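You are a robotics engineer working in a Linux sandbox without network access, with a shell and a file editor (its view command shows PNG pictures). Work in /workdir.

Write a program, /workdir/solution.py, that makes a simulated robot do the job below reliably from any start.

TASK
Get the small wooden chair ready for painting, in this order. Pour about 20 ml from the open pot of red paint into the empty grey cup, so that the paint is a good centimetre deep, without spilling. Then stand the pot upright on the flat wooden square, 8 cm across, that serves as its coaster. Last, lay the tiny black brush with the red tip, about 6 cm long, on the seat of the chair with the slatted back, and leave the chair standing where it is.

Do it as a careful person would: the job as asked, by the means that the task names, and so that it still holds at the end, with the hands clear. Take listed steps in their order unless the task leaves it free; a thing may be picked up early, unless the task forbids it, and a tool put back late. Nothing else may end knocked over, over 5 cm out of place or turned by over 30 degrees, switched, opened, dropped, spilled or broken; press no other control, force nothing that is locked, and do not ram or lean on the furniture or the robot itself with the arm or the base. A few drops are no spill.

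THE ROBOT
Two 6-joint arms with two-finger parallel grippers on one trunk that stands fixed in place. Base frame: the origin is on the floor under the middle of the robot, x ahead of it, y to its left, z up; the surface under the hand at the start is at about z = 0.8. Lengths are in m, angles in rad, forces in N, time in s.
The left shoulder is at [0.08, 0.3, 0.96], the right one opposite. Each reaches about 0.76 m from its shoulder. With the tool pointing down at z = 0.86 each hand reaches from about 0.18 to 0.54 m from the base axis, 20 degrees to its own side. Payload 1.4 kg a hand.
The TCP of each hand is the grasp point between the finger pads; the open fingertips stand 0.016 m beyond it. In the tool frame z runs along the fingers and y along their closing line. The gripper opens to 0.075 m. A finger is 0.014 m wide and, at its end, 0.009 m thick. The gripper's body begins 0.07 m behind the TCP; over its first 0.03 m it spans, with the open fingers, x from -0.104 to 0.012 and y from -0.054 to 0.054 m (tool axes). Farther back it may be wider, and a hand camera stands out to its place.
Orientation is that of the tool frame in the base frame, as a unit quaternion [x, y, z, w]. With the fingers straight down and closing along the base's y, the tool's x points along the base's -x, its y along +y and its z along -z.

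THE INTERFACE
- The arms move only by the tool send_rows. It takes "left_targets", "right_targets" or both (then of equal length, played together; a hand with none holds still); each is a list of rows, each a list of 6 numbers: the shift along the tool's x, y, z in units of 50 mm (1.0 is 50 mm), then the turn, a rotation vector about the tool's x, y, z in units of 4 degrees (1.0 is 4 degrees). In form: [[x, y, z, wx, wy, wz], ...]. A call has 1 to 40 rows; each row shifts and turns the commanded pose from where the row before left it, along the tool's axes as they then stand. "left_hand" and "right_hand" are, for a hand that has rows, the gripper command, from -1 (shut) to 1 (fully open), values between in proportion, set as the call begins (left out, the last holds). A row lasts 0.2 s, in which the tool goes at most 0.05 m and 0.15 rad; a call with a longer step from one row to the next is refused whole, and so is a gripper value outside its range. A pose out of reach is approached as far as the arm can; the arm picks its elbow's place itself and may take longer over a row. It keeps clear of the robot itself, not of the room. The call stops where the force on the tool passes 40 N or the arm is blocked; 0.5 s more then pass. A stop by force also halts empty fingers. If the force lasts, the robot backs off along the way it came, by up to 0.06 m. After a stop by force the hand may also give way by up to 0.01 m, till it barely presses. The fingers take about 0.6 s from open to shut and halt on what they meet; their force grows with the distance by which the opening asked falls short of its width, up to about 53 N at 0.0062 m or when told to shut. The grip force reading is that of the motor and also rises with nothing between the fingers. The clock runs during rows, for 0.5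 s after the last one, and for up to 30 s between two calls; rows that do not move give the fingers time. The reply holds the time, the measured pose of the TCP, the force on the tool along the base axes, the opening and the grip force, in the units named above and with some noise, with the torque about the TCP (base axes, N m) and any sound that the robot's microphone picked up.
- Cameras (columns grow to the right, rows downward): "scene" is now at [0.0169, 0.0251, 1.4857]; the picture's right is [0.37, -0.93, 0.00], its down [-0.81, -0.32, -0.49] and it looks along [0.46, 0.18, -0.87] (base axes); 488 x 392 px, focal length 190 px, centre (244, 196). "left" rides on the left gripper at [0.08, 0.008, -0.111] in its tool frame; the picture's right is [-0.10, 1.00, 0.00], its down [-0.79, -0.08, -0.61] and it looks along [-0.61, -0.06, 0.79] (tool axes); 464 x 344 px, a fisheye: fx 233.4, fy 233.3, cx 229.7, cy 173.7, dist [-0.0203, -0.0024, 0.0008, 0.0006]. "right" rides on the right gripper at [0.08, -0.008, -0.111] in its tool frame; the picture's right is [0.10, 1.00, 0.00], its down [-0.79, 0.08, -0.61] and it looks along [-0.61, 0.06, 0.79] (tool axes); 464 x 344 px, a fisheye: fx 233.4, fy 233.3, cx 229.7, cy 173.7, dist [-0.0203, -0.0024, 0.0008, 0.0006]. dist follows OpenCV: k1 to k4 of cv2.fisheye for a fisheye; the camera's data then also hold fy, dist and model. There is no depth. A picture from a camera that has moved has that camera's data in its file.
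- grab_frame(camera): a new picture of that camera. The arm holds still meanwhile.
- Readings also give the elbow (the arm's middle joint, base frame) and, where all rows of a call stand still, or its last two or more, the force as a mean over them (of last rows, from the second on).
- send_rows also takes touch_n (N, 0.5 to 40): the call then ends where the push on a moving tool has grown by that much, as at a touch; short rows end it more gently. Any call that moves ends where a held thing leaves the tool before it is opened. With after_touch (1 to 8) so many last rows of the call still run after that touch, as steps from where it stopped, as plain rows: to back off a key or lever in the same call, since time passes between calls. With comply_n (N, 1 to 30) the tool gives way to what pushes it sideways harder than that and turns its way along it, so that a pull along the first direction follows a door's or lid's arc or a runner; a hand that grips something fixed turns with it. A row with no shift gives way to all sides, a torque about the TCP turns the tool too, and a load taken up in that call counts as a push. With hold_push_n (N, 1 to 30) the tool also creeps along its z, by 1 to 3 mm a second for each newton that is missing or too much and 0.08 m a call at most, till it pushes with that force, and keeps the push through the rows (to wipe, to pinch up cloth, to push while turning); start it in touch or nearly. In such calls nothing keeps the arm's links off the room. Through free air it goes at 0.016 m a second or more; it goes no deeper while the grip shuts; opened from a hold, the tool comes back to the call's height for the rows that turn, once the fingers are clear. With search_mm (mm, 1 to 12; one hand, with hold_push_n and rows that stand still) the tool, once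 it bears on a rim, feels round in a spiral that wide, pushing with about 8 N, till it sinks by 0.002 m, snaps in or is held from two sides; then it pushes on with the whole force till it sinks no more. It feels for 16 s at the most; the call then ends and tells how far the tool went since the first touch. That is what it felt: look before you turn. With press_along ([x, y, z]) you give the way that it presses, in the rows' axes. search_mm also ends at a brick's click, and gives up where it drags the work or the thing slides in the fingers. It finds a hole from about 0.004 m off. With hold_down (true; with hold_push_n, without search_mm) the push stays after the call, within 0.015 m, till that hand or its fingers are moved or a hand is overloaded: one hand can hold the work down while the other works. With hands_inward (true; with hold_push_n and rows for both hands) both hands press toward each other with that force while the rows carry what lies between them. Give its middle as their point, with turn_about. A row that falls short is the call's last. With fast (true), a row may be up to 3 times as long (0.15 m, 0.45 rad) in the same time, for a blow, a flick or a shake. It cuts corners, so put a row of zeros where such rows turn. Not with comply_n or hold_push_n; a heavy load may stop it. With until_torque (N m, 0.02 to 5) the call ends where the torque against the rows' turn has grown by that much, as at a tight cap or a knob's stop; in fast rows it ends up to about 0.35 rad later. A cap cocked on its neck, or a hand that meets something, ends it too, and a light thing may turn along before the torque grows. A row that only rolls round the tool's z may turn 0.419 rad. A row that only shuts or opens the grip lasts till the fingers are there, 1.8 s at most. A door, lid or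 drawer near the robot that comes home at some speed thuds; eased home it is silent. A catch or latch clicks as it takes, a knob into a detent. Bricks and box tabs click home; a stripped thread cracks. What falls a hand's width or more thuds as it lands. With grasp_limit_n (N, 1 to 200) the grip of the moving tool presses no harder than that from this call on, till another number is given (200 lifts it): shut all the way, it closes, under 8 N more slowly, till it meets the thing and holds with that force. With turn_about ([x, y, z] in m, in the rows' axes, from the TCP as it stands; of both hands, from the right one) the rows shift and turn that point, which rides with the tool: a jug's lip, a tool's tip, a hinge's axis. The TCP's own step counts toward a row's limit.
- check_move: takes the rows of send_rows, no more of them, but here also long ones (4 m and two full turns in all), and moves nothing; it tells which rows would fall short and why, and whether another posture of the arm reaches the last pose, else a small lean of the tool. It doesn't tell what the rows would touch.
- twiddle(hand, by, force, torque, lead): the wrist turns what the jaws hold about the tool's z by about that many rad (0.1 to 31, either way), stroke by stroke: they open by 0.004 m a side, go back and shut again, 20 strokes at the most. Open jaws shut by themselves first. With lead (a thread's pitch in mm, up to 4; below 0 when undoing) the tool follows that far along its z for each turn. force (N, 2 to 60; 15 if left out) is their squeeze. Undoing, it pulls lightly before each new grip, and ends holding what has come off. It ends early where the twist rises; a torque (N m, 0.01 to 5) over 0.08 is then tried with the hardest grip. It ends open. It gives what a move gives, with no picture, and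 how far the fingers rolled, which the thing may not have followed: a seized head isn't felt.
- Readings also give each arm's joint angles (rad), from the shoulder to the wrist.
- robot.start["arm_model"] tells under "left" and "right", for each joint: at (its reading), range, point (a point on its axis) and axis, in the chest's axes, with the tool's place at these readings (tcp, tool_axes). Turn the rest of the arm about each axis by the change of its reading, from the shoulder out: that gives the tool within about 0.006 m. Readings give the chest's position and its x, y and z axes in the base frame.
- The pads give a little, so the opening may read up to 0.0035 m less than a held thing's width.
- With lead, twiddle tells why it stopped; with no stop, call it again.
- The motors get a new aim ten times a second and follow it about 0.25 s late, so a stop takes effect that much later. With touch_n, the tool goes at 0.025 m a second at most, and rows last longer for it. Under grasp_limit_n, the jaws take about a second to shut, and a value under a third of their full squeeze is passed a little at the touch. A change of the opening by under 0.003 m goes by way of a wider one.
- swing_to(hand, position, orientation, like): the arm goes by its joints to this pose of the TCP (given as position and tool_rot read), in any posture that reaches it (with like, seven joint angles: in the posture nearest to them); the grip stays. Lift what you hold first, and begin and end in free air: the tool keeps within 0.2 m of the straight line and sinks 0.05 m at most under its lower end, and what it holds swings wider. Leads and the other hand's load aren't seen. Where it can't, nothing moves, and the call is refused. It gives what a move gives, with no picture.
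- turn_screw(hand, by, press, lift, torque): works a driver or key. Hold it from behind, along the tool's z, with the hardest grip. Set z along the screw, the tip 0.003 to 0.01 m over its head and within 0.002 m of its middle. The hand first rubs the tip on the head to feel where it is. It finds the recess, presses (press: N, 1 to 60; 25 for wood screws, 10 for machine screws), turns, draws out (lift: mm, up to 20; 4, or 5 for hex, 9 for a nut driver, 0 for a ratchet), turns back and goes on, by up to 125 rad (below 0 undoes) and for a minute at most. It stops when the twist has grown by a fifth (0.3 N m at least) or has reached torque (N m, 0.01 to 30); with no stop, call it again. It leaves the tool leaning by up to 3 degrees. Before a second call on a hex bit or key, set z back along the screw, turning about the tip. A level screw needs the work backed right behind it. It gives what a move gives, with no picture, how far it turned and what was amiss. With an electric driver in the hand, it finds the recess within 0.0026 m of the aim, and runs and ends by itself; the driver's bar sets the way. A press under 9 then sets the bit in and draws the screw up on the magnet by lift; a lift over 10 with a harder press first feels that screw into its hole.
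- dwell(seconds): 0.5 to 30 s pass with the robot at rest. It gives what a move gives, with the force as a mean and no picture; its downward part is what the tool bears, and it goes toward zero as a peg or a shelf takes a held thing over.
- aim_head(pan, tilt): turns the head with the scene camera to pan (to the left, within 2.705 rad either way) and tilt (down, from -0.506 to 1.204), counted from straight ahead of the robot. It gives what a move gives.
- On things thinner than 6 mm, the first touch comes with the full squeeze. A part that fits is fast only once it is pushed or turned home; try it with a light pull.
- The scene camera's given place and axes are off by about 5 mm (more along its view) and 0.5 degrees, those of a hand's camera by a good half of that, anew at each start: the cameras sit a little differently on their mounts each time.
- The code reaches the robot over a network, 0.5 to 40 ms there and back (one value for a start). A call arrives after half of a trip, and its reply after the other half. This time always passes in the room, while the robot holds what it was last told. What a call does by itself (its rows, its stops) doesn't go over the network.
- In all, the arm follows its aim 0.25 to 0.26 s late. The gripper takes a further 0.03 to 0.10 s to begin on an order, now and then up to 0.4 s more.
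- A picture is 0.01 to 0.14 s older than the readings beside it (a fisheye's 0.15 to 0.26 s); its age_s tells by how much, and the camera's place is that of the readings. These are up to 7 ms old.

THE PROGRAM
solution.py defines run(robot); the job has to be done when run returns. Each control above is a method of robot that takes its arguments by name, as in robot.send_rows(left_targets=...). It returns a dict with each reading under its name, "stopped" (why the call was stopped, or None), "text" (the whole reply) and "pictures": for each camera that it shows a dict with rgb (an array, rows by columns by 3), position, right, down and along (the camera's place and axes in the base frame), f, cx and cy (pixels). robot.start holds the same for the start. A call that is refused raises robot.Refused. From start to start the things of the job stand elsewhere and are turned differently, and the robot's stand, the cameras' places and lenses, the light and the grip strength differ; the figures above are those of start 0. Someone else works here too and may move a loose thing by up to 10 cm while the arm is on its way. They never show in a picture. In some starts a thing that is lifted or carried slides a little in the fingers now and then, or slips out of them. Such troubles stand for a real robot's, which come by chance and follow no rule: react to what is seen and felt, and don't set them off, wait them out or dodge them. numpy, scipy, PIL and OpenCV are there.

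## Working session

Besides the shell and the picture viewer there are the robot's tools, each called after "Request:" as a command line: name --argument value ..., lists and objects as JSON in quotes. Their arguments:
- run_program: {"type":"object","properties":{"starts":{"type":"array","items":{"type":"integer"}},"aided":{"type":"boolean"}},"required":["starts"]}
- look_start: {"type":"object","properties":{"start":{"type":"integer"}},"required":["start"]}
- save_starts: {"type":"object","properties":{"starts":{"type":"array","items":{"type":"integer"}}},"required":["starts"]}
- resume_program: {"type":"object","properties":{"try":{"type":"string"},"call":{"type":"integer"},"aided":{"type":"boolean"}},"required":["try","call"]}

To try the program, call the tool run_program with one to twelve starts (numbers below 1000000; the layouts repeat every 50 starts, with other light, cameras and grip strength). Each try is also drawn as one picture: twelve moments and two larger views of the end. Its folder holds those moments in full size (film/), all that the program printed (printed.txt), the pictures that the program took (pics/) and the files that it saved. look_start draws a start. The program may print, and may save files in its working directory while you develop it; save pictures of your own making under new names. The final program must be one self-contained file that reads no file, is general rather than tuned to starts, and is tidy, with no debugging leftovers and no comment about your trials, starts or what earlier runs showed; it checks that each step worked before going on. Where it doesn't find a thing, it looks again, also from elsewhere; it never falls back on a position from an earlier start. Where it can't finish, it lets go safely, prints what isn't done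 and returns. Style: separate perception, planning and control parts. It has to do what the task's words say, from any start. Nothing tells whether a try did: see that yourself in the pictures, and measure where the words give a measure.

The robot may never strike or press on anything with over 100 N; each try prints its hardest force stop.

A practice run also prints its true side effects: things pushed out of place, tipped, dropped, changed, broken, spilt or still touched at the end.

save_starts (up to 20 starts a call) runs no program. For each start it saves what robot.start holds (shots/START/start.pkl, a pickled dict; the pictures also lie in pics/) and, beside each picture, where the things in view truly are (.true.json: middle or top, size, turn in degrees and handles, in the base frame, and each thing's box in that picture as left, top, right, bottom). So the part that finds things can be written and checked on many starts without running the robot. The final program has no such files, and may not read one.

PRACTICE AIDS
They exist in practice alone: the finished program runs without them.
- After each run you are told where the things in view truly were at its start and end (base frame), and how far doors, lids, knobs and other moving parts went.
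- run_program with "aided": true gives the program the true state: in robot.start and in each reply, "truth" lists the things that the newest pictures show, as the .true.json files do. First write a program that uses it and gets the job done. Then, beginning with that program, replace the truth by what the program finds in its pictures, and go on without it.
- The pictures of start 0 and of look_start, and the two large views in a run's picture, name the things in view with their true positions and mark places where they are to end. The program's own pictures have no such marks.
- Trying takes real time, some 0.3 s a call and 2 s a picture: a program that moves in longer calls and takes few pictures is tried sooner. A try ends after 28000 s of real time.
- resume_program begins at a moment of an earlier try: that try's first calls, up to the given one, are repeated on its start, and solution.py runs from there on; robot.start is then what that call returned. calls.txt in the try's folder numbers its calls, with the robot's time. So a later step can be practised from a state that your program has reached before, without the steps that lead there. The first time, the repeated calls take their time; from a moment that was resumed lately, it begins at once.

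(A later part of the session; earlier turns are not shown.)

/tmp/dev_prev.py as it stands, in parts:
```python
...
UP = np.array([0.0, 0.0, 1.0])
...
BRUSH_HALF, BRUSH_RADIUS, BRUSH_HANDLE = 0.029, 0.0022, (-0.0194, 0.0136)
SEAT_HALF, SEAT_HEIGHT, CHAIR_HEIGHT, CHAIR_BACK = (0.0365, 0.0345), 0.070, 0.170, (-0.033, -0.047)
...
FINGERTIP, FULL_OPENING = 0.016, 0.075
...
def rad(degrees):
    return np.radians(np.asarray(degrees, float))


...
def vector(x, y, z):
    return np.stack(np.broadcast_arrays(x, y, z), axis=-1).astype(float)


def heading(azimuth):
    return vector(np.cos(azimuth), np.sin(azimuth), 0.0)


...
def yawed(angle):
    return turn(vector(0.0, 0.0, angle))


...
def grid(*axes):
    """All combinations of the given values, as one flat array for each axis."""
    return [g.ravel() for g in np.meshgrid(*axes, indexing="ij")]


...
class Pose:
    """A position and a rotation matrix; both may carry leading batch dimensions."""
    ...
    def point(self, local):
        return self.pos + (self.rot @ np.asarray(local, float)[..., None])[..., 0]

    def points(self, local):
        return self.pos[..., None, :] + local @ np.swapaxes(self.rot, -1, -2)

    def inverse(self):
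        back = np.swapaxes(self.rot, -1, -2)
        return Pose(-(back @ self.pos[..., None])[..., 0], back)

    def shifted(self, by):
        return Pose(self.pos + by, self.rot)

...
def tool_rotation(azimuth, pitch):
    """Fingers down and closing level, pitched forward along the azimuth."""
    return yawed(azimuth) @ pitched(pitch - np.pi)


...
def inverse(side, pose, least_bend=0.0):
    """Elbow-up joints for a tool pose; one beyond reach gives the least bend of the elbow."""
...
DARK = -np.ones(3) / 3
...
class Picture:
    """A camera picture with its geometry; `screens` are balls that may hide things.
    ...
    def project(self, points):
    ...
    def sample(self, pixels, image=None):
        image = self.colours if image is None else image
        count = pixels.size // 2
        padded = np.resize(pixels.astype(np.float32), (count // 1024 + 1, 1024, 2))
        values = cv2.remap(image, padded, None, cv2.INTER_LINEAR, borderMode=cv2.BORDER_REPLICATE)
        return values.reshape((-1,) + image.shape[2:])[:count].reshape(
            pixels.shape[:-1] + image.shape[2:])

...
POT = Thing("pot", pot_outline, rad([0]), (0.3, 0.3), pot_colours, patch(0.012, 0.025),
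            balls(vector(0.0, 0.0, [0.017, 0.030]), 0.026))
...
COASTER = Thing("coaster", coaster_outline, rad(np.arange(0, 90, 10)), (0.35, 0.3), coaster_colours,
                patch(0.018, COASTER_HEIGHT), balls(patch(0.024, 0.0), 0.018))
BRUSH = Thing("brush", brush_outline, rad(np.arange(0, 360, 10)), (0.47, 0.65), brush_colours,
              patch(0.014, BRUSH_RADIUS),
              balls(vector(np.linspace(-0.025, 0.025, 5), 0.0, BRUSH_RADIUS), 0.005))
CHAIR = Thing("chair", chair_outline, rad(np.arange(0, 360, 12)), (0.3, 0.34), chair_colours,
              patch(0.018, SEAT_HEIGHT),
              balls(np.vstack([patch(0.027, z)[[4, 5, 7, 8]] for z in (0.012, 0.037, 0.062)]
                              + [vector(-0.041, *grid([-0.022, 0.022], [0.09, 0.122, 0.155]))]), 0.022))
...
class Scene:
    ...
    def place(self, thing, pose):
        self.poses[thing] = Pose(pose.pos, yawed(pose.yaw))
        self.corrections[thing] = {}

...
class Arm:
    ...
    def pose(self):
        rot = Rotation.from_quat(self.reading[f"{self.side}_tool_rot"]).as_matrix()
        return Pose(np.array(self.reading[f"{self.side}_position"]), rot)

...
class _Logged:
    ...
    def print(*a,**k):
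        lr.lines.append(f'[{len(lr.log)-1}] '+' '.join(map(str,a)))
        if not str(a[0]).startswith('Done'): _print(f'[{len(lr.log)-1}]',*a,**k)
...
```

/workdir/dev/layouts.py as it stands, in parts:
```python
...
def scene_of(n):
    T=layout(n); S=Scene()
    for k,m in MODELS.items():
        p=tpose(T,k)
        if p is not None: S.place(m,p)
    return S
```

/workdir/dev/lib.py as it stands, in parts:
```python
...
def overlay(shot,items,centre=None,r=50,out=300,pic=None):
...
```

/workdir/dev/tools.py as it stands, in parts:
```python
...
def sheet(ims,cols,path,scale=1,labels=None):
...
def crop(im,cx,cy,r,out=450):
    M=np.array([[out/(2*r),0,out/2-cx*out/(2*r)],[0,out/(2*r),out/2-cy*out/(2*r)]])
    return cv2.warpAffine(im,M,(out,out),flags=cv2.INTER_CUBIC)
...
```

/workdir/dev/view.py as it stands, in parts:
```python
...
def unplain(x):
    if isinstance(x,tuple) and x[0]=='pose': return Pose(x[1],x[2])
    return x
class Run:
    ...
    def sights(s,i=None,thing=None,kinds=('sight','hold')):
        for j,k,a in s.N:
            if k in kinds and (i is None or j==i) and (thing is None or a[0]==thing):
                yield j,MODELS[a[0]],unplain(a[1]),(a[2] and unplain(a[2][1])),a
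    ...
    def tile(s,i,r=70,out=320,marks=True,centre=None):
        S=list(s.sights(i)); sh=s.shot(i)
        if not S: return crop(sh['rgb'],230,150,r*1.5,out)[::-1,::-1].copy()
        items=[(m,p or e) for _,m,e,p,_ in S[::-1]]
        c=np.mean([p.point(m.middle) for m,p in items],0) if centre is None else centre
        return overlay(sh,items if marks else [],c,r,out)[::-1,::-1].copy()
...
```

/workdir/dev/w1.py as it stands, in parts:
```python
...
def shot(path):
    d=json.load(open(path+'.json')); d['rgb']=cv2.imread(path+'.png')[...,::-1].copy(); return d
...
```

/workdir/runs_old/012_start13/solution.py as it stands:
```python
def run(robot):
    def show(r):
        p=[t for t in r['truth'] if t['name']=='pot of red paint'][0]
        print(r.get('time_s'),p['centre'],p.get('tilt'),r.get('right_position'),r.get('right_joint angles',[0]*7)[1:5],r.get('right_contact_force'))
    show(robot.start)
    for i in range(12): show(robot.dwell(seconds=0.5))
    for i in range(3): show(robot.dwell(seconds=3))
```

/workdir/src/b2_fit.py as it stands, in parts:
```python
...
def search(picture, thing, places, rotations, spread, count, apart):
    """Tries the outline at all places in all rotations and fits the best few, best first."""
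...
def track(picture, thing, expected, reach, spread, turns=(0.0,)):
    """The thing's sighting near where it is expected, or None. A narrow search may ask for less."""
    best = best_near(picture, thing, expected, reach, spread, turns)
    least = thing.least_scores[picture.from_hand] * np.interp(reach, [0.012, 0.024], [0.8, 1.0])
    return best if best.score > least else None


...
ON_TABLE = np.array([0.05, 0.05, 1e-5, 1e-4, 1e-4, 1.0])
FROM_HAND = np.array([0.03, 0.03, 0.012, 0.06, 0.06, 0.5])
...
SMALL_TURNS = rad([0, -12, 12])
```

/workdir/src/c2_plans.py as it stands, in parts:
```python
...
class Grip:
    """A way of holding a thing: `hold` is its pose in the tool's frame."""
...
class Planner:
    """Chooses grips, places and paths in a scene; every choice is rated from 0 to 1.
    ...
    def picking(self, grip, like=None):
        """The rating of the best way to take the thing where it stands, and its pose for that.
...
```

```bash
cd /workdir && cat > dev/w9.py <<'E'
from dev.view import *
R=Run('037_start239'); tiles=[];lab=[]
G=[i for i,(k,a,r) in enumerate(R.L) if k=='grab_frame']; print([i for i in G if i>160])
for j,m,e,p,a in R.sights(thing='chair'):
    if j<160: continue
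    i=max(g for g in G if g<=j); sh=R.shot(i)
    P=Picture(sh)
    if j>185:
        places = p.points(vector(*grid(*[np.arange(-half, half, 0.0025) for half in SEAT_HALF]), SEAT_HEIGHT))
        found = search(P, BRUSH, places, p.rot @ yawed(BRUSH.yaws), ON_TABLE, 6, 0.005)
        print(j,[(round(float(s.score),2),round(float(s.visible),2),(p.inverse().point(s.pose.pos)*1000).round().tolist()) for s in found[:3]])
        tiles.append(overlay(sh,[(BRUSH,found[0].pose)],r=45,out=320)[::-1,::-1]); lab.append(i)
    else: tiles.append(overlay(sh,[(CHAIR,p)],r=120,out=320)[::-1,::-1]); lab.append(i)
tiles.append(R.tile(181,90)); lab.append(181)
R=Run('037_start251'); tiles.append(R.tile(156,60) if 0 else crop(R.shot(156)['rgb'],*Picture(R.shot(156)).project(np.array([.58,.15,.82])),35,320)); lab.append('251 head')
R=Run('037_start242'); tiles.append(crop(R.shot(57)['rgb'] if R.L[57][0]=='grab_frame' else R.shot(59)['rgb'],300,280,90,320)); lab.append('242 head')
sheet(tiles,4,'pics/a.png',labels=lab)
E
python -m dev.w9
```

```text
[166, 168, 170, 181, 187, 190, 191, 193, 195, 197, 199, 203, 207, 211, 215, 219, 223, 227]
189 [(0.6, 1.0, [16.0, -6.0, 70.0]), (0.6, 1.0, [16.0, -6.0, 70.0]), (0.44, 1.0, [15.0, -1.0, 70.0])]
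229 [(0.69, 1.0, [16.0, -7.0, 70.0]), (0.69, 1.0, [16.0, -7.0, 70.0]), (0.69, 1.0, [16.0, -7.0, 70.0])]
```

View /workdir/pics/a.png

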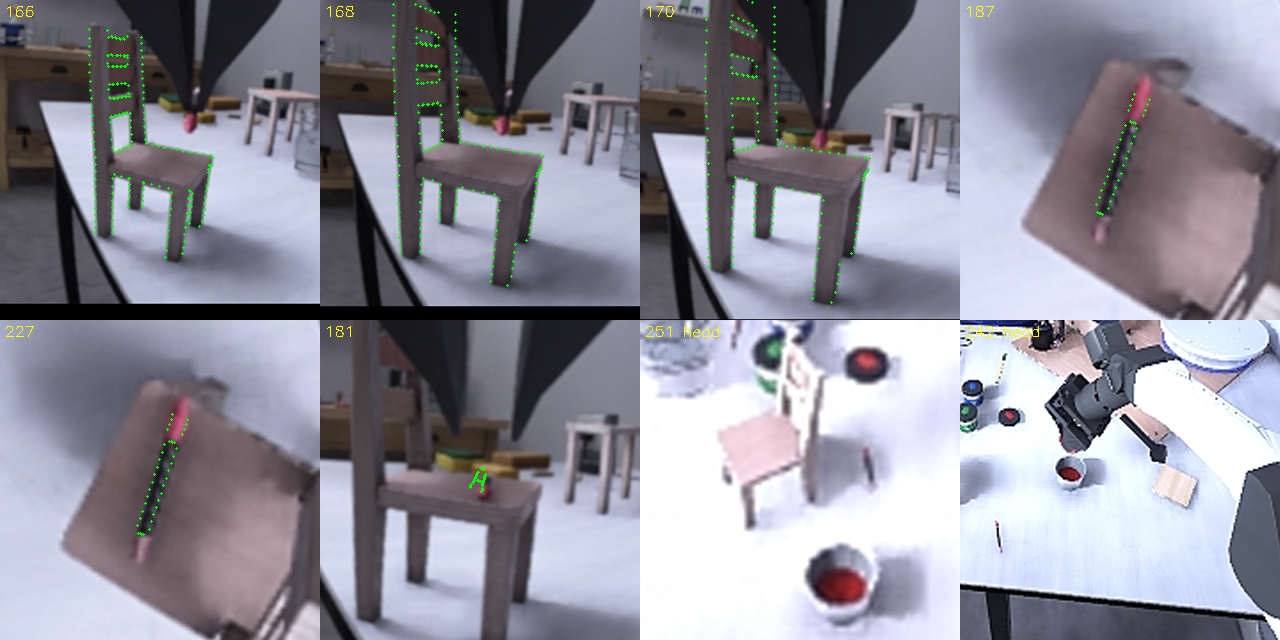

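```bash
cd /workdir && cat > dev/w10.py <<'E'
from dev.view import *
from multiprocessing import Pool
def merit(P,p):
    places = p.points(vector(*grid(*[np.arange(-half, half, 0.0025) for half in SEAT_HALF]), SEAT_HEIGHT))
    out=[]
    for norm_ in (0,1):
        Q=copy.copy(P)
        if norm_: Q.colours=P.colours/np.median(-P.sample(P.project(places))@DARK).astype(np.float32)*0.8
        found = search(Q, BRUSH, places, p.rot @ yawed(BRUSH.yaws), ON_TABLE, 6, 0.005)
        out.append(round(float(found[0].merit),2) if found else 0)
    return out
def f(name):
    R=Run(name); out=[]
    G=[i for i,(k,a,r) in enumerate(R.L) if k=='grab_frame']
    sc=[unplain(a[0]['chair']) for j,k,a in R.N if k=='scene' and 'chair' in a[0]]
    i=[g for g in G if 'scene' not in R.L[g][2]['pictures']][0]
    P=Picture(R.shot(i)); s=track(P,CHAIR,sc[1],0.04,FROM_HAND,SMALL_TURNS)
    if s: out.append((0,*merit(P,s.pose),name))
    for j,k,a in R.N:
        if k=='seat':
            p=[p for _,m,e,p,_ in R.sights(j,'chair')][0]; i=max(g for g in G if g<=j)
            out.append((int(j>45 and name!='037_start251'),*merit(Picture(R.shot(i)),p),name))
        if k=='on seat':
            p=[p for jj,m,e,p,_ in R.sights(thing='chair') if p and j-5<jj<=j]; i=max(g for g in G if g<=j)
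            if p: out.append((2,*merit(Picture(R.shot(i)),p[0]),name))
    return out
if __name__=='__main__':
    names=[d[5:] for r in ('029','030','035','036','037') for d in sorted(glob.glob(f'runs/{r}*'))]
    with Pool(2) as p: O=sum(p.map(f,names),[])
    for k in (0,1,2):
        for c in (1,2): print(k,c,sorted(o[c] for o in O if o[0]==k))
E
cat > dev/w11.py <<'E'
from dev.layouts import *
S=scene_of(39); S.place(POT,S.poses[COASTER].shifted(.009*UP)); pl=Planner(S); b=S.poses[BRUSH]
def grip(end,pitch,shift):
    tips = Pose(vector(np.mean(BRUSH_HANDLE)-np.cos(end)*shift, 0.0, 0.005 * abs(np.sin(pitch))), tool_rotation(end, pitch))
    return Grip('right', BRUSH, (tips @ Pose(-FINGERTIP * UP)).inverse())
for pitch,shift in ((40,0),(40,.01),(43,.01),(45,0),(45,.01),(47,.01)):
    out=[]
    for d in (-.01,0,.01,.02,.03):
        S.place(BRUSH,b.shifted(d*heading(0.4))); out.append(round(float(pl.picking(grip(np.pi,rad(pitch),shift))[0]),2))
    print(pitch,shift,out)
E
export OMP_NUM_THREADS=1 OPENBLAS_NUM_THREADS=1; python -m dev.w11; time python -m dev.w10
```

```text
40 0 [0.59, 0.27, 0.0, 0.0, 0.0]
40 0.01 [0.74, 0.58, 0.26, 0.0, 0.0]
43 0.01 [0.68, 0.64, 0.53, 0.3, 0.01]
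45 0 [0.54, 0.5, 0.4, 0.19, 0.0]
45 0.01 [0.55, 0.54, 0.5, 0.4, 0.2]
47 0.01 [0.38, 0.38, 0.35, 0.33, 0.28]
0 1 [0.26, 0.26, 0.28, 0.29, 0.31, 0.31, 0.31, 0.31, 0.31, 0.32, 0.32, 0.33, 0.33, 0.33, 0.33, 0.33, 0.33, 0.35, 0.35, 0.35, 0.35, 0.36, 0.36, 0.36, 0.37, 0.37, 0.38, 0.38, 0.38, 0.4, 0.4, 0.4, 0.4, 0.4, 0.41, 0.42, 0.44, 0.46, 0.53, 0.53]
0 2 [0.26, 0.27, 0.29, 0.3, 0.31, 0.31, 0.32, 0.33, 0.33, 0.33, 0.33, 0.34, 0.35, 0.35, 0.35, 0.35, 0.35, 0.37, 0.37, 0.37, 0.37, 0.38, 0.38, 0.38, 0.39, 0.39, 0.4, 0.4, 0.4, 0.41, 0.42, 0.42, 0.44, 0.45, 0.46, 0.46, 0.47, 0.47, 0.52, 0.52]
1 1 [0.6, 0.69, 0.84, 0.85, 0.88, 0.94]
1 2 [0.73, 0.82, 0.96, 0.96, 0.97, 0.98]
2 1 [0.66, 0.7, 0.7, 0.72, 0.74, 0.74, 0.74, 0.75, 0.78, 0.82, 0.83, 0.83, 0.83, 0.83, 0.84, 0.84, 0.85, 0.87, 0.88, 0.89, 0.9, 0.9, 0.9, 0.9, 0.92, 0.92, 0.93, 0.94, 0.95, 0.96, 0.97, 0.97, 0.98, 0.98, 0.98]
2 2 [0.68, 0.75, 0.75, 0.76, 0.8, 0.81, 0.81, 0.82, 0.84, 0.84, 0.84, 0.85, 0.87, 0.89, 0.91, 0.91, 0.91, 0.91, 0.91, 0.92, 0.92, 0.93, 0.93, 0.94, 0.94, 0.95, 0.96, 0.96, 0.96, 0.97, 0.97, 0.97, 0.97, 0.98, 0.98]
real	3m14.043s
user	6m0.717s
sys	0m2.711s
```

```bash
cd /workdir && ls && wc -l src/*.py && cat dev/build.sh && cat dev/ed.py
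```

```text
dev
pics
runs
runs_old
shots
solution.py
src
start0
   304 src/a_geometry.py
   291 src/b1_outlines.py
   277 src/b2_fit.py
    98 src/b3_scene.py
   222 src/c1_paths.py
   266 src/c2_plans.py
   172 src/d_control.py
   474 src/e_task.py
  2104 total
#!/bin/bash
cd /workdir
if [ "$1" = final ]; then cat src/[a-e]*.py | grep -v '^ *note(' > solution.py; else cat src/[a-e]*.py dev/logwrap.py > solution.py; fi
python -c "import ast;ast.parse(open('solution.py').read())" && wc -l solution.py
def sub(path, old, new, count=1):
    path='/workdir/src/'+path
    s=open(path).read(); assert old in s, (path, old); open(path,'w').write(s.replace(old,new,count))
def between(path, start, end, new):
    path='/workdir/src/'+path
    s=open(path).read(); a=s.index(start); b=s.index(end,a+1) if end else len(s); open(path,'w').write(s[:a]+new+s[b:])
```

```bash
cd /workdir && cat src/c1_paths.py src/c2_plans.py
```

```text
# ======================================================================================
# Planning: what is in the way, and where the hands go
# ======================================================================================

def hand_balls(opening):
    """Balls (x, y, z, radius) in the tool frame that outline the fingers and the hand."""
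    half = opening / 2
    finger = [(0.0, 0.004, 0.010, 0.006), (-0.002, 0.004, -0.002, 0.008),
              (-0.005, 0.005, -0.017, 0.011), (0.001, 0.007, -0.035, 0.010),
              (-0.022, 0.006, -0.036, 0.010), (0.003, 0.008, -0.052, 0.011),
              (-0.022, 0.008, -0.056, 0.010), (-0.045, 0.008, -0.056, 0.010),
              (-0.070, 0.008, -0.064, 0.009), (0.005, 0.010, -0.068, 0.010)]
    balls = [(x, s * (half + y), z, r) for x, y, z, r in finger for s in (-1, 1)]
    balls += [(x, 0.0, z, 0.010) for x, z in ((-0.022, -0.038), (-0.045, -0.056), (-0.01, -0.056))]
    wide = max(half + 0.004, 0.029)
    balls += [(x, y, -0.083, 0.014) for x in (-0.091, -0.068, -0.046, -0.024, -0.001)
              for y in (-wide, -wide / 3, wide / 3, wide)]
    balls += [(-HAND_OFFSET, 0.0, z, 0.032) for z in (-0.12, -0.15, -0.18)]
    balls += [(-0.088, 0.0, -0.118, 0.021), (0.087, 0.0, -0.119, 0.021)]
    balls += [(x, 0.0, -0.124, 0.009) for x in (0.02, 0.04, 0.06)]
    return np.array(balls)


def hand_screens(tool, opening):
    """The hand as it may hide things from its camera, whose place on it is not quite known."""
    hand = hand_balls(opening)
    doubt = np.interp(hand[:, 2], [-0.05, 0.0], [0.003, 0.0])
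    centres = hand[:, :3] + vector(0.0, doubt * np.sign(hand[:, 1]), 0.0)
    return Balls(tool.points(centres), hand[:, 3] + doubt + 0.002)


FINGER_BALLS = 6
NO_LOAD = np.zeros((0, 4))


def robot_balls(side, joints, opening, load=NO_LOAD):
    """Centres and radii of the balls of the load, the hand and the arm, in this order."""
    tool, shoulder, elbow, wrist, yaw_axis = arm_chain(side, joints)
    local = np.vstack([load, hand_balls(opening)])
    hub = tool.point([-HAND_OFFSET, 0.0, -HAND_LENGTH])
    links = [(hub - 0.07 * yaw_axis, 0.041), (wrist, 0.045), (wrist - 0.04 * yaw_axis, 0.035)]
    links += [(wrist + k * (elbow - wrist), 0.045) for k in (0.2, 0.4, 0.6, 0.8)]
    links += [(elbow + k * (shoulder - elbow), 0.055) for k in (0.0, 0.2, 0.4)]
    centres = np.concatenate([tool.points(local[:, :3]),
                              np.stack([centre for centre, _ in links], axis=-2)], axis=-2)
    return centres, np.concatenate([local[:, 3], [radius for _, radius in links]])


class TableTop:
    @staticmethod
    def distance(points):
        return points[..., 2] - TABLE_Z


ROBOT_STAND = [Block(Pose(np.array([-0.1, 0.0, 0.7])), (0.26, 0.5, 0.18)),
               Post(np.zeros(2), 0.08, 1.0)]
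WORKSPACE_EDGE = Block(Pose(np.array([0.5, -1.0, 1.0])), (1.0, 0.49, 1.0))


def arm_obstacle(side, joints, opening, load=NO_LOAD):
    """An arm as the other arm has to see it, with room for the errors of both."""
    centres, radii = robot_balls(side, joints, opening, load)
    return Balls(centres, radii + 0.025)


def chair_obstacles(chair):
    """The seat with the legs under it, and the raked back."""
    seat = Block(chair @ Pose(vector(0.0, 0.0, SEAT_HEIGHT / 2)), SEAT_HALF + (SEAT_HEIGHT / 2,))
    rise = (CHAIR_HEIGHT - SEAT_HEIGHT) / 2
    back = chair @ Pose(vector(-0.040, 0.0, SEAT_HEIGHT + rise), turn([0.0, -0.17, 0.0]))
    return [seat, Block(back, (0.006, SEAT_HALF[1], rise + 0.001))]


@dataclass
class Checker:
    """Measures the room round one arm, with a given opening and load, among obstacles.
    The fingertips and the load may touch the `supports`; the rest of the arm may not.
    The shape of the `clutter` is only a guess, so it makes the room scant but never nil.
    `correction` takes a planned pose to the one that the arm would read there."""
    side: str
    obstacles: list
    supports: list
    clutter: Ground
    opening: float
    load: np.ndarray
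    correction: Pose

    def clearance(self, joints, offset=0.0):
        centres, radii = robot_balls(self.side, joints, self.opening, self.load)
        centres = centres - offset
        skip = len(self.load) + FINGER_BALLS
        gaps = [(shape.distance(centres) - radii).min(axis=-1) for shape in self.obstacles]
        gaps += [(shape.distance(centres) - radii)[..., skip:].min(axis=-1) for shape in self.supports]
        if self.clutter:
            gaps.append(np.maximum((self.clutter.distance(centres) - radii).min(axis=-1) + 0.005, 0.009))
        return np.min(gaps, axis=0)

    def rate(self, tools, ample=0.02, give=0.0):
        """For a batch of tool poses, from 0 (impossible) to 1 (ample room and reach)."""
        joints = nearest_joints(self.side, tools)
        slack = reach_slack(self.side, tools, give)
        if self.correction:
            slack = np.minimum(slack + 0.005, reach_slack(self.side, self.correction @ tools, give))
        rating = np.tanh(np.maximum(slack, 0.0) / (0.018 + 2 * give))
        reachable = np.flatnonzero(rating)
        for first in range(0, len(reachable), 1000):
            part = reachable[first:first + 1000]
            rating[part] *= np.tanh(np.maximum(self.clearance(joints[part]) - 0.003, 0.0) / ample)
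        return rating


class JointSpace:
    """Paths of a hand that may turn as it likes."""
    scale = np.array([0.45, 0.45, 0.35, 0.22, 0.17, 0.1])
    wander = 1 / scale

    def __init__(self, side):
        self.side = side

    def state(self, pose):
        return inverse(self.side, pose)

    @staticmethod
    def joints(states):
        return states


class CarrySpace:
    """Paths on which a held vessel stays upright enough: its position, yaw, pitch and roll."""
    scale = np.array([1.0, 1.0, 1.0, 0.12, 0.12, 0.12])
    wander = np.array([1.0, 1.0, 0.7, 6.0, 1.0, 0.0])

    def __init__(self, side, hold):
        self.side, self.hold = side, hold

    def state(self, pose):
        vessel = pose @ self.hold
        return np.append(vessel.pos, Rotation.from_matrix(vessel.rot).as_euler("ZYX"))

    def joints(self, states):
        angles = np.clip(states[:, 3:], [-np.pi, -0.6, -0.2], [np.pi, 0.3, 0.2])
        vessel = Pose(states[:, :3], Rotation.from_euler("ZYX", angles).as_matrix())
        return inverse(self.side, vessel @ self.hold.inverse())


def plan_path(space, checker, start, goal, margin, flare, offset):
    """A joint path between two tool poses that keeps the margin, or None.

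    At the ends the room may be as small as it is there; it has to grow by `flare` times the
    distance from them. The search grows two random trees toward each other and then cuts
    the corners of the route it found.
    """
    ends = np.array([space.state(start), space.state(goal)])
    end_joints = space.joints(ends)
    end_room = np.minimum(checker.clearance(end_joints, offset), margin) - 0.003
    least_slack = min(joint_slack(end_joints).min() - 0.001, 0.001)
    random = np.random.default_rng(0)

    def between(a, b):
        return np.linspace(a, b, int(norm((b - a) * space.scale) / 0.012) + 2)

    def allowed(states):
        joints = space.joints(states)
        apart = norm((states[:, None] - ends) * space.scale)
        needed = np.minimum((end_room + flare * apart).min(axis=1), margin)
        return (joint_slack(joints) >= least_slack) & (checker.clearance(joints, offset) >= needed)

    def grow(tree, target):
        """Extends the tree toward the target; returns the new branch and whether it arrived."""
        branch = min(tree, key=lambda b: norm((b[-1] - target) * space.scale))
        states = between(branch[-1], target)
        blocked = np.flatnonzero(~allowed(states))
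        count = blocked[0] if len(blocked) else len(states)
        if count > 2 or not len(blocked):
            branch = branch + [states[count - 1]]
            tree.append(branch)
        return branch, not len(blocked)

    trees = [[[ends[0]]], [[ends[1]]]]
    route, arrived = grow(trees[0], ends[1])
    for attempt in range(0 if arrived else 500):
        first = attempt % 2
        centre = ends[0] + random.random() * (ends[1] - ends[0])
        spread = 0.04 + 0.14 * min(attempt / 100, 1.0)
        near, _ = grow(trees[first], centre + random.normal(size=len(centre)) * spread * space.wander)
        far, arrived = grow(trees[1 - first], near[-1])
        if arrived:
            route = near + far[-2::-1] if first == 0 else far + near[-2::-1]
            break
    if not arrived:
        return None
    path = np.vstack([between(a, b) for a, b in zip(route, route[1:])])
    for _ in range(80 if len(route) > 2 else 0):
        i, j = np.sort(random.choice(len(path), 2, replace=False))
        short = between(path[i], path[j])
        if allowed(short).all():
            path = np.vstack([path[:i], short, path[j + 1:]])
    return space.joints(path)


def plan_rise(side, start, height, most_pitch):
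    """Straight up to the height, pitching forward only as far as the wrist needs it."""
    pitches = np.linspace(0.0, most_pitch, 50)
    across = np.cross(heading(inverse(side, start)[0]), UP)
    path = []
    for z in np.linspace(start.pos[2], max(height, start.pos[2]), 15):
        poses = Pose(vector(start.pos[0], start.pos[1], z), turn(pitches[:, None] * across) @ start.rot)
        joints = inverse(side, poses)
        usable = np.flatnonzero(joint_slack(joints) > 0.002)
        if not len(usable):
            break
        path.append(joints[usable[0]])
        pitches = pitches[usable[0]:]
    return np.array(path).reshape(-1, 6)


def parked_pose(side, pitch=0.45):
    """Folded and swung outward, out of the head camera's view of the table."""
    swing = {"left": 1.15, "right": -0.2}[side]
    return forward(side, np.array([swing, -0.45, 1.85, min(1.5 - pitch, 1.4), 0.0, 0.0]))


FAR, NEAR = 0.10, 0.045
OPENINGS = {POT: FULL_OPENING, BRUSH: 0.024}
ALL_ROUND = rad(np.arange(-180, 180, 6))
POUR_HEIGHT, LOWEST_CAMERA, RESTING_GIVE = 0.013, 0.04, 0.012
FIRST_DROP_TILT, FULLEST_TILT = rad(41), rad(64)


@dataclass
class Grip:
    """A way of holding a thing: `hold` is its pose in the tool's frame."""
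    side: str
    thing: Thing
    hold: Pose
    liking: float = 1.0

    @property
    def load(self):
        return np.column_stack([self.hold.points(self.thing.body[:, :3]), self.thing.body[:, 3]])

    def tool(self, pose):
        return pose @ self.hold.inverse()


def pot_grips(side):
    """From above for pouring, or pitched forward, higher up and less deep, for a long reach."""
    for pitch in (5, 10, 15, 20, 25, 30, 36, 44, 50, 56):
        height, depth = (np.interp(pitch, [20, 56], ends) for ends in ([0.030, 0.034], [0.0, 0.008]))
        tool = Pose(height * UP, tool_rotation(0.0, rad(pitch))) @ Pose(-depth * UP)
        yield Grip(side, POT, tool.inverse())


def brush_grips(side):
    """Across the handle, with the fingertips on the table; best with both equally low."""
    for end, pitch, lean in itertools.product(rad([0, 180]), rad(np.arange(-20, 51, 10)), rad([0, -7, 7])):
        tips = Pose(vector(np.mean(BRUSH_HANDLE), 0.0, 0.005 * abs(np.sin(pitch))),
                    turn([lean, 0.0, 0.0]) @ tool_rotation(end, pitch))
        liking = np.exp(-(lean / 0.2) ** 2 - (pitch / 1.3) ** 2)
        yield Grip(side, BRUSH, (tips @ Pose(-FINGERTIP * UP)).inverse(), liking)


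def standoff(side, tools, distance, most_lean):
    """The tools drawn back along their fingers, leaning outward as far as the reach needs it."""
    leans = np.linspace(0.0, most_lean, 5).reshape((-1,) + (1,) * tools.pos.ndim)
    rot = turn(leans * np.cross(heading(inverse(side, tools)[..., 0]), UP)) @ tools.rot
    poses = Pose(tools.pos - distance * rot[..., 2], rot)
    worth = np.minimum(reach_slack(side, poses), 0.008 + 0.15 * distance) - 1e-3 * leans[..., 0]
    return poses[(np.argmax(worth, axis=0), *np.indices(worth.shape[1:]))]


def pouring_pose(grip, cup, azimuth, tilt):
    """The pot, tipped back over the cup. Paint runs from its lip down its wall, so both the
    lip and the edge of the foot below it are kept over the cup's mouth. The pot is held
    higher while nothing runs, and where the hand's camera would come near the table."""
    height = CUP_HEIGHT + POUR_HEIGHT + np.interp(tilt, [rad(30), FIRST_DROP_TILT], [0.012, 0.0])
    pot = Pose(vector(POT_HEIGHT * np.sin(tilt) / 2, 0.0, height), pitched(tilt))
    pot = pot @ Pose(vector(POT_RADIUS, 0.0, 0.0))
    lift = np.maximum(LOWEST_CAMERA - grip.tool(pot).point(CAMERA_IN_TOOL)[..., 2:], 0.0)
    return Pose(cup.pos, align(UP, cup.axis(2)) @ yawed(azimuth)) @ pot.shifted(lift * UP)


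def pot_capacity(tilt):
    """Millilitres that the pot can hold at a tilt."""
    radius, height = POT_INSIDE
    across = np.linspace(-1.0, 1.0, 201)
    depths = np.maximum(height - radius * (across + 1) * np.tan(tilt)[..., None], 0.0)
    return 4e6 * radius ** 2 * np.mean(np.sqrt(1 - across ** 2) * depths, axis=-1)


def tilt_for_more(tilt, amount):
    """The tilt at which so many more millilitres have left the pot than at the given one."""
    tilts = rad(np.arange(80.0, 20.0, -1.0))
    return np.interp(pot_capacity(tilt) - amount, pot_capacity(tilts), tilts)


def thing_obstacles(thing, pose):
    """The shapes of a thing; the first is the one on which something may be set down."""
    if thing is CHAIR:
        return chair_obstacles(pose)
    if thing is COASTER:
        return [Block(pose, COASTER_HALF + (COASTER_HEIGHT,))]
    if thing is BRUSH:
        return [Block(pose, (BRUSH_HALF, BRUSH_RADIUS, 2 * BRUSH_RADIUS))]
    radius, height = (POT_RADIUS, POT_HEIGHT) if thing is POT else (CUP_RADIUS, CUP_HEIGHT)
    return [Post(pose.pos, radius, height + pose.pos[2] - TABLE_Z)]


class Planner:
    """Chooses grips, places and paths in a scene; every choice is rated from 0 to 1.
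    A choice that is made again with `like`, the earlier pose, keeps near that if it can."""

    def __init__(self, scene):
        self.scene = scene

    def checker(self, side, opening, load=NO_LOAD, without=None, support=None, landmark=None):
        """`support` is TableTop or the thing that the load is to come near."""
        obstacles, supports = ROBOT_STAND + [WORKSPACE_EDGE], []
        (supports if support else obstacles).append(TableTop)
        if CHAIR not in self.scene.poses:
            obstacles.append(self.scene.chair_range)
        for thing, pose in self.scene.poses.items():
            if thing is not without:
                top, *others = thing_obstacles(thing, pose)
                (supports if thing is support else obstacles).append(top)
                obstacles += others
        correction = self.scene.corrections[landmark].get(side) if landmark else None
        return Checker(side, obstacles, supports, self.scene.ground, opening, load, correction)

    def vantage(self, side, spot):
        """The best rating and tool pose for a look down at a spot of the table."""
        azimuths, pitches = grid(ALL_ROUND, rad([0, 10, 20, 30, 40]))
        rot = tool_rotation(azimuths, pitches)
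        tools = Pose(on_table(*spot).pos + 0.25 * rot[..., 2] / rot[..., 2:, 2], rot)
        return best_of(tools, self.checker(side, FULL_OPENING).rate(tools) * np.cos(pitches) ** 3)

    def lookout(self, side, opening, load, tool, lean):
        """A pose well behind the tool's for the first close look. Till then the hand's place
        among the things is in doubt by centimetres, so it needs much room."""
        backs, asides, ups = grid([0.0, 0.03, 0.06], [0.0, -0.03, 0.03, -0.06, 0.06], [0.0, 0.02, 0.04])
        places = tool.pos + asides[:, None] * tool.axis(1) + ups[:, None] * UP
        tools = Pose(places, np.tile(tool.rot, (len(places), 1, 1)))
        tools = standoff(side, tools, FAR, lean) @ Pose(-backs[:, None] * UP)
        liking = np.exp(-(backs + np.abs(asides) + ups) / 0.6)
        return best_of(tools, liking * self.checker(side, opening, load).rate(tools, 0.03))[1]

    def rate_setting(self, grip, poses, support=TableTop, landmark=None):
        """How well the hand can take or leave its thing at each of the poses."""
        checker = self.checker(grip.side, OPENINGS[grip.thing], grip.load, grip.thing, support, landmark)
        tools = grip.tool(poses)
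        rating = checker.rate(tools)
        checker.correction = None
        for distance in (NEAR, FAR):
            usable = np.flatnonzero(rating)
            if len(usable):
                above = standoff(grip.side, tools[usable], distance, 3.5 * distance)
                rating[usable] = np.minimum(rating[usable], np.sqrt(checker.rate(above)))
        return rating

    def picking(self, grip, like=None):
        """The rating of the best way to take the thing where it stands, and its pose for that.
        The brush may be taken a little askew and to one side, since the closing fingers right it."""
        pose = self.scene.poses[grip.thing]
        if grip.thing is POT:
            turns, asides, liking = ALL_ROUND, 0.0 * ALL_ROUND, grip.liking
        else:
            turns, asides = grid(rad([0, -8, 8, -16, 16, -24, 24]), [0.0, -0.005, 0.005])
            liking = grip.liking * np.exp(-(turns / 0.6) ** 2 - (asides / 0.009) ** 2)
        poses = pose @ Pose(vector(0.0, asides, 0.0), yawed(turns))
        support = COASTER if grip.thing is POT else CHAIR if pose.pos[2] > TABLE_Z + 0.03 else TableTop
        return best_of(poses, liking * self.rate_setting(grip, poses, support, grip.thing), like)

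    def pouring(self, grip, like=None):
        """The best rating for pouring, and the pose in which the pot rests over the cup."""
        azimuths, rests = grid(ALL_ROUND, rad([18, 25, 32]))
        cup = self.scene.poses[CUP]
        checker = self.checker(grip.side, 2 * POT_RADIUS, grip.load, POT, CUP, CUP)
        poses = pouring_pose(grip, cup, azimuths, rests)
        resting = grip.tool(poses)
        stages = [standoff(grip.side, resting, FAR, 0.0)]
        stages += [grip.tool(pouring_pose(grip, cup, azimuths, tilt + 0 * rests))
                   for tilt in (FIRST_DROP_TILT, FULLEST_TILT)]
        ratings = [checker.rate(resting, give=RESTING_GIVE)] + [checker.rate(stage) for stage in stages]
        flatness = np.maximum([rad(150) - resting.tilt, rad(105) - stages[-1].tilt], 0.0)
        liking = np.exp(-(flatness[0] / 0.7) ** 2 - (flatness[1] / 0.45) ** 2)
        return best_of(poses, liking * np.min(ratings, axis=0), like)

    def looking_into_cup(self, grip, like):
        """A pose of the pot beside the cup from which the hand's camera sees the paint in there."""
        azimuths, pitches, distances = grid(ALL_ROUND, rad([20, 30, 40]), [0.16, 0.2, 0.24, 0.28])
        eyes = self.scene.poses[CUP].pos + distances[:, None] * unit(1.15 * UP - heading(azimuths))
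        tools = Pose(eyes + CUP_HEIGHT * UP, tool_rotation(azimuths, pitches)) @ Pose(-CAMERA_IN_TOOL)
        checker = self.checker(grip.side, 2 * POT_RADIUS, grip.load, landmark=CUP)
        return best_of(tools @ grip.hold, checker.rate(tools) * np.exp(-distances / 0.3), like)

    def standing_on_coaster(self, grip, like=None):
        """The pot creeps away from the arm as it is set down, so the aim is a little short."""
        coaster = self.scene.poses[COASTER]
        yaws, leans, short = grid(ALL_ROUND, rad([0, 5, 10]), [0.003, 0.007])
        places = coaster.point(COASTER_HEIGHT * UP) - short[:, None] * heading(yaws)
        poses = Pose(places + POT_RADIUS * np.sin(leans)[:, None] * UP, yawed(yaws) @ pitched(leans))
        liking = np.exp(-(leans / 0.15) ** 2 - ((short - 0.003) / 0.0065) ** 2)
        return best_of(poses, liking * self.rate_setting(grip, poses, COASTER, COASTER), like)

    def laying_on_seat(self, grip, like=None):
        """The brush may lie any way round, and the hand may lean about it, best with its camera
        well above the seat. Where that leaves little room or reach, the brush may lie more to
        one side and go down with one end first."""
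        def choose(worth, *choices):
            yaws, leans, dips, ahead, aside = grid(*choices)
            closing = grip.hold.inverse().axis(1)
            rolls = leans - np.arctan(closing[2] / closing[1])
            middles = vector(ahead, aside, SEAT_HEIGHT + BRUSH_RADIUS + BRUSH_HALF * np.abs(np.sin(dips)))
            poses = Pose(middles, yawed(yaws) @ pitched(dips) @ turn(vector(rolls, 0.0, 0.0)))
            poses = self.scene.poses[CHAIR] @ poses @ Pose(-BRUSH.middle)
            eye_height = grip.tool(poses).point(CAMERA_IN_TOOL)[:, 2] - TABLE_Z - SEAT_HEIGHT
            liking = np.exp(-(leans / 0.6) ** 2 - (dips / 0.9) ** 2 - (np.hypot(ahead, aside) / 0.03) ** 2)
            liking *= worth * np.interp(eye_height, [0.01, 0.055], [0.6, 1.0])
            return best_of(poses, liking * self.rate_setting(grip, poses, CHAIR, CHAIR), like)

        level = choose(1.0, ALL_ROUND[::2], rad(np.arange(-30, 31, 10)), 0.0, [0.004, 0.012], 0.0)
        if level[0] > 0.2:
            return level
        dipped = choose(0.6, ALL_ROUND, rad([0, -15, 15, -30, 30]), rad([0, -14, 14, -28, 28]),
                        [0.009, 0.015], [0.0, -0.01, 0.01])
        return max(level, dipped, key=lambda rated: rated[0])

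    def looking_at_seat(self, side, opening):
        """The best rating and tool pose for a look at the seat, from high up and past the back."""
        chair = self.scene.poses[CHAIR]
        seat, back = chair.point(CHAIR.middle), chair_obstacles(chair)[1]
        azimuths, pitches, rolls = grid(ALL_ROUND[::2], rad(np.arange(0, 61, 10)), rad(np.arange(-180, 180, 45)))
        tools = Pose(seat, tool_rotation(azimuths, pitches) @ yawed(rolls)) @ Pose(vector(-0.02, 0.0, -0.15))
        eyes = tools.point(CAMERA_IN_TOOL)
        clear = np.mean([~back.hide(eyes, spot) for spot in chair.points(CHAIR.spots)], axis=0)
        liking = clear ** 3 * np.maximum(unit(eyes - seat)[:, 2], 0.0)
        return best_of(tools, liking * self.checker(side, opening).rate(tools, 0.03))

    def stopover(self, thing, takers, users):
        """A bare place at which one of the rated grips can leave the thing for one of the others:
        its rating, the first grip and the thing's pose there."""
        places = self.scene.ground.bare_places(0.045)
        places = places[np.random.default_rng(0).permutation(len(places))[:90]]
        index, yaws = grid(np.arange(len(places)), ALL_ROUND[::2])
        poses = Pose(places[index], yawed(yaws))
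        leave, take = (np.array([rating * grip.liking * self.rate_setting(grip, poses) for rating, grip in rated])
                       for rated in (takers, users))
        take = take.max(axis=0)
        if thing is POT:
            take = take.reshape(len(places), -1).max(axis=1)[index]
        origin = self.scene.poses.get(thing, self.scene.poses.get(CUP, poses[0])).pos
        rating = leave * take * np.exp(-norm(poses.pos - origin) / 2.0)
        first, best = np.unravel_index(np.argmax(rating), rating.shape)
        return rating[first, best], takers[first][1], poses[best]

    def setting_aside(self, grip, tool):
        """A pose at a bare place, near the hand if it can be, at which to leave its thing."""
        places = self.scene.ground.bare_places(0.04)
        index, yaws = grid(np.arange(len(places)), ALL_ROUND[::3])
        poses = Pose(places[index], yawed(yaws))
        return best_of(poses, self.rate_setting(grip, poses) * np.exp(-norm(poses.pos - tool.pos) / 0.5))[1]

    def fetching(self, thing, use, held=None):
        """The grip in which to take a thing for a use and, where no one grip serves well
        enough for both, the pose at which it is to be set down and taken anew; else None."""
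        grips = [grip for side in SIDES for grip in (pot_grips if thing is POT else brush_grips)(side)]
        takers = [(1.0, held)] if held else best_rated([(self.picking(grip)[0], grip) for grip in grips], 16)
        rating, grip = max(((taking * use(grip)[0], grip) for taking, grip in takers),
                           key=lambda rated: rated[0], default=(0.0, None))
        if rating < 0.4 and takers:
            level = [grip for grip in grips if grip.liking > 0.7 and grip.hold.rot[1, 1] > 0.999]
            users = best_rated([(use(grip)[0], grip) for grip in level], 4)
            relayed, first, pose = self.stopover(thing, takers[:4], users) if users else (0.0, None, None)
            if 0.7 * relayed > rating:
                return first, pose
        return grip if rating > 0.0 else None, None


def best_of(poses, ratings, like=None):
    nearness = 1.0 if like is None else 1.0 + np.exp(-(turn_between(like, poses) / 0.6) ** 2)
    best = np.argmax(ratings * nearness)
    return ratings[best], poses[best]


def best_rated(rated, count):
    return sorted((pair for pair in rated if pair[0] > 0), key=lambda pair: -pair[0])[:count]
```

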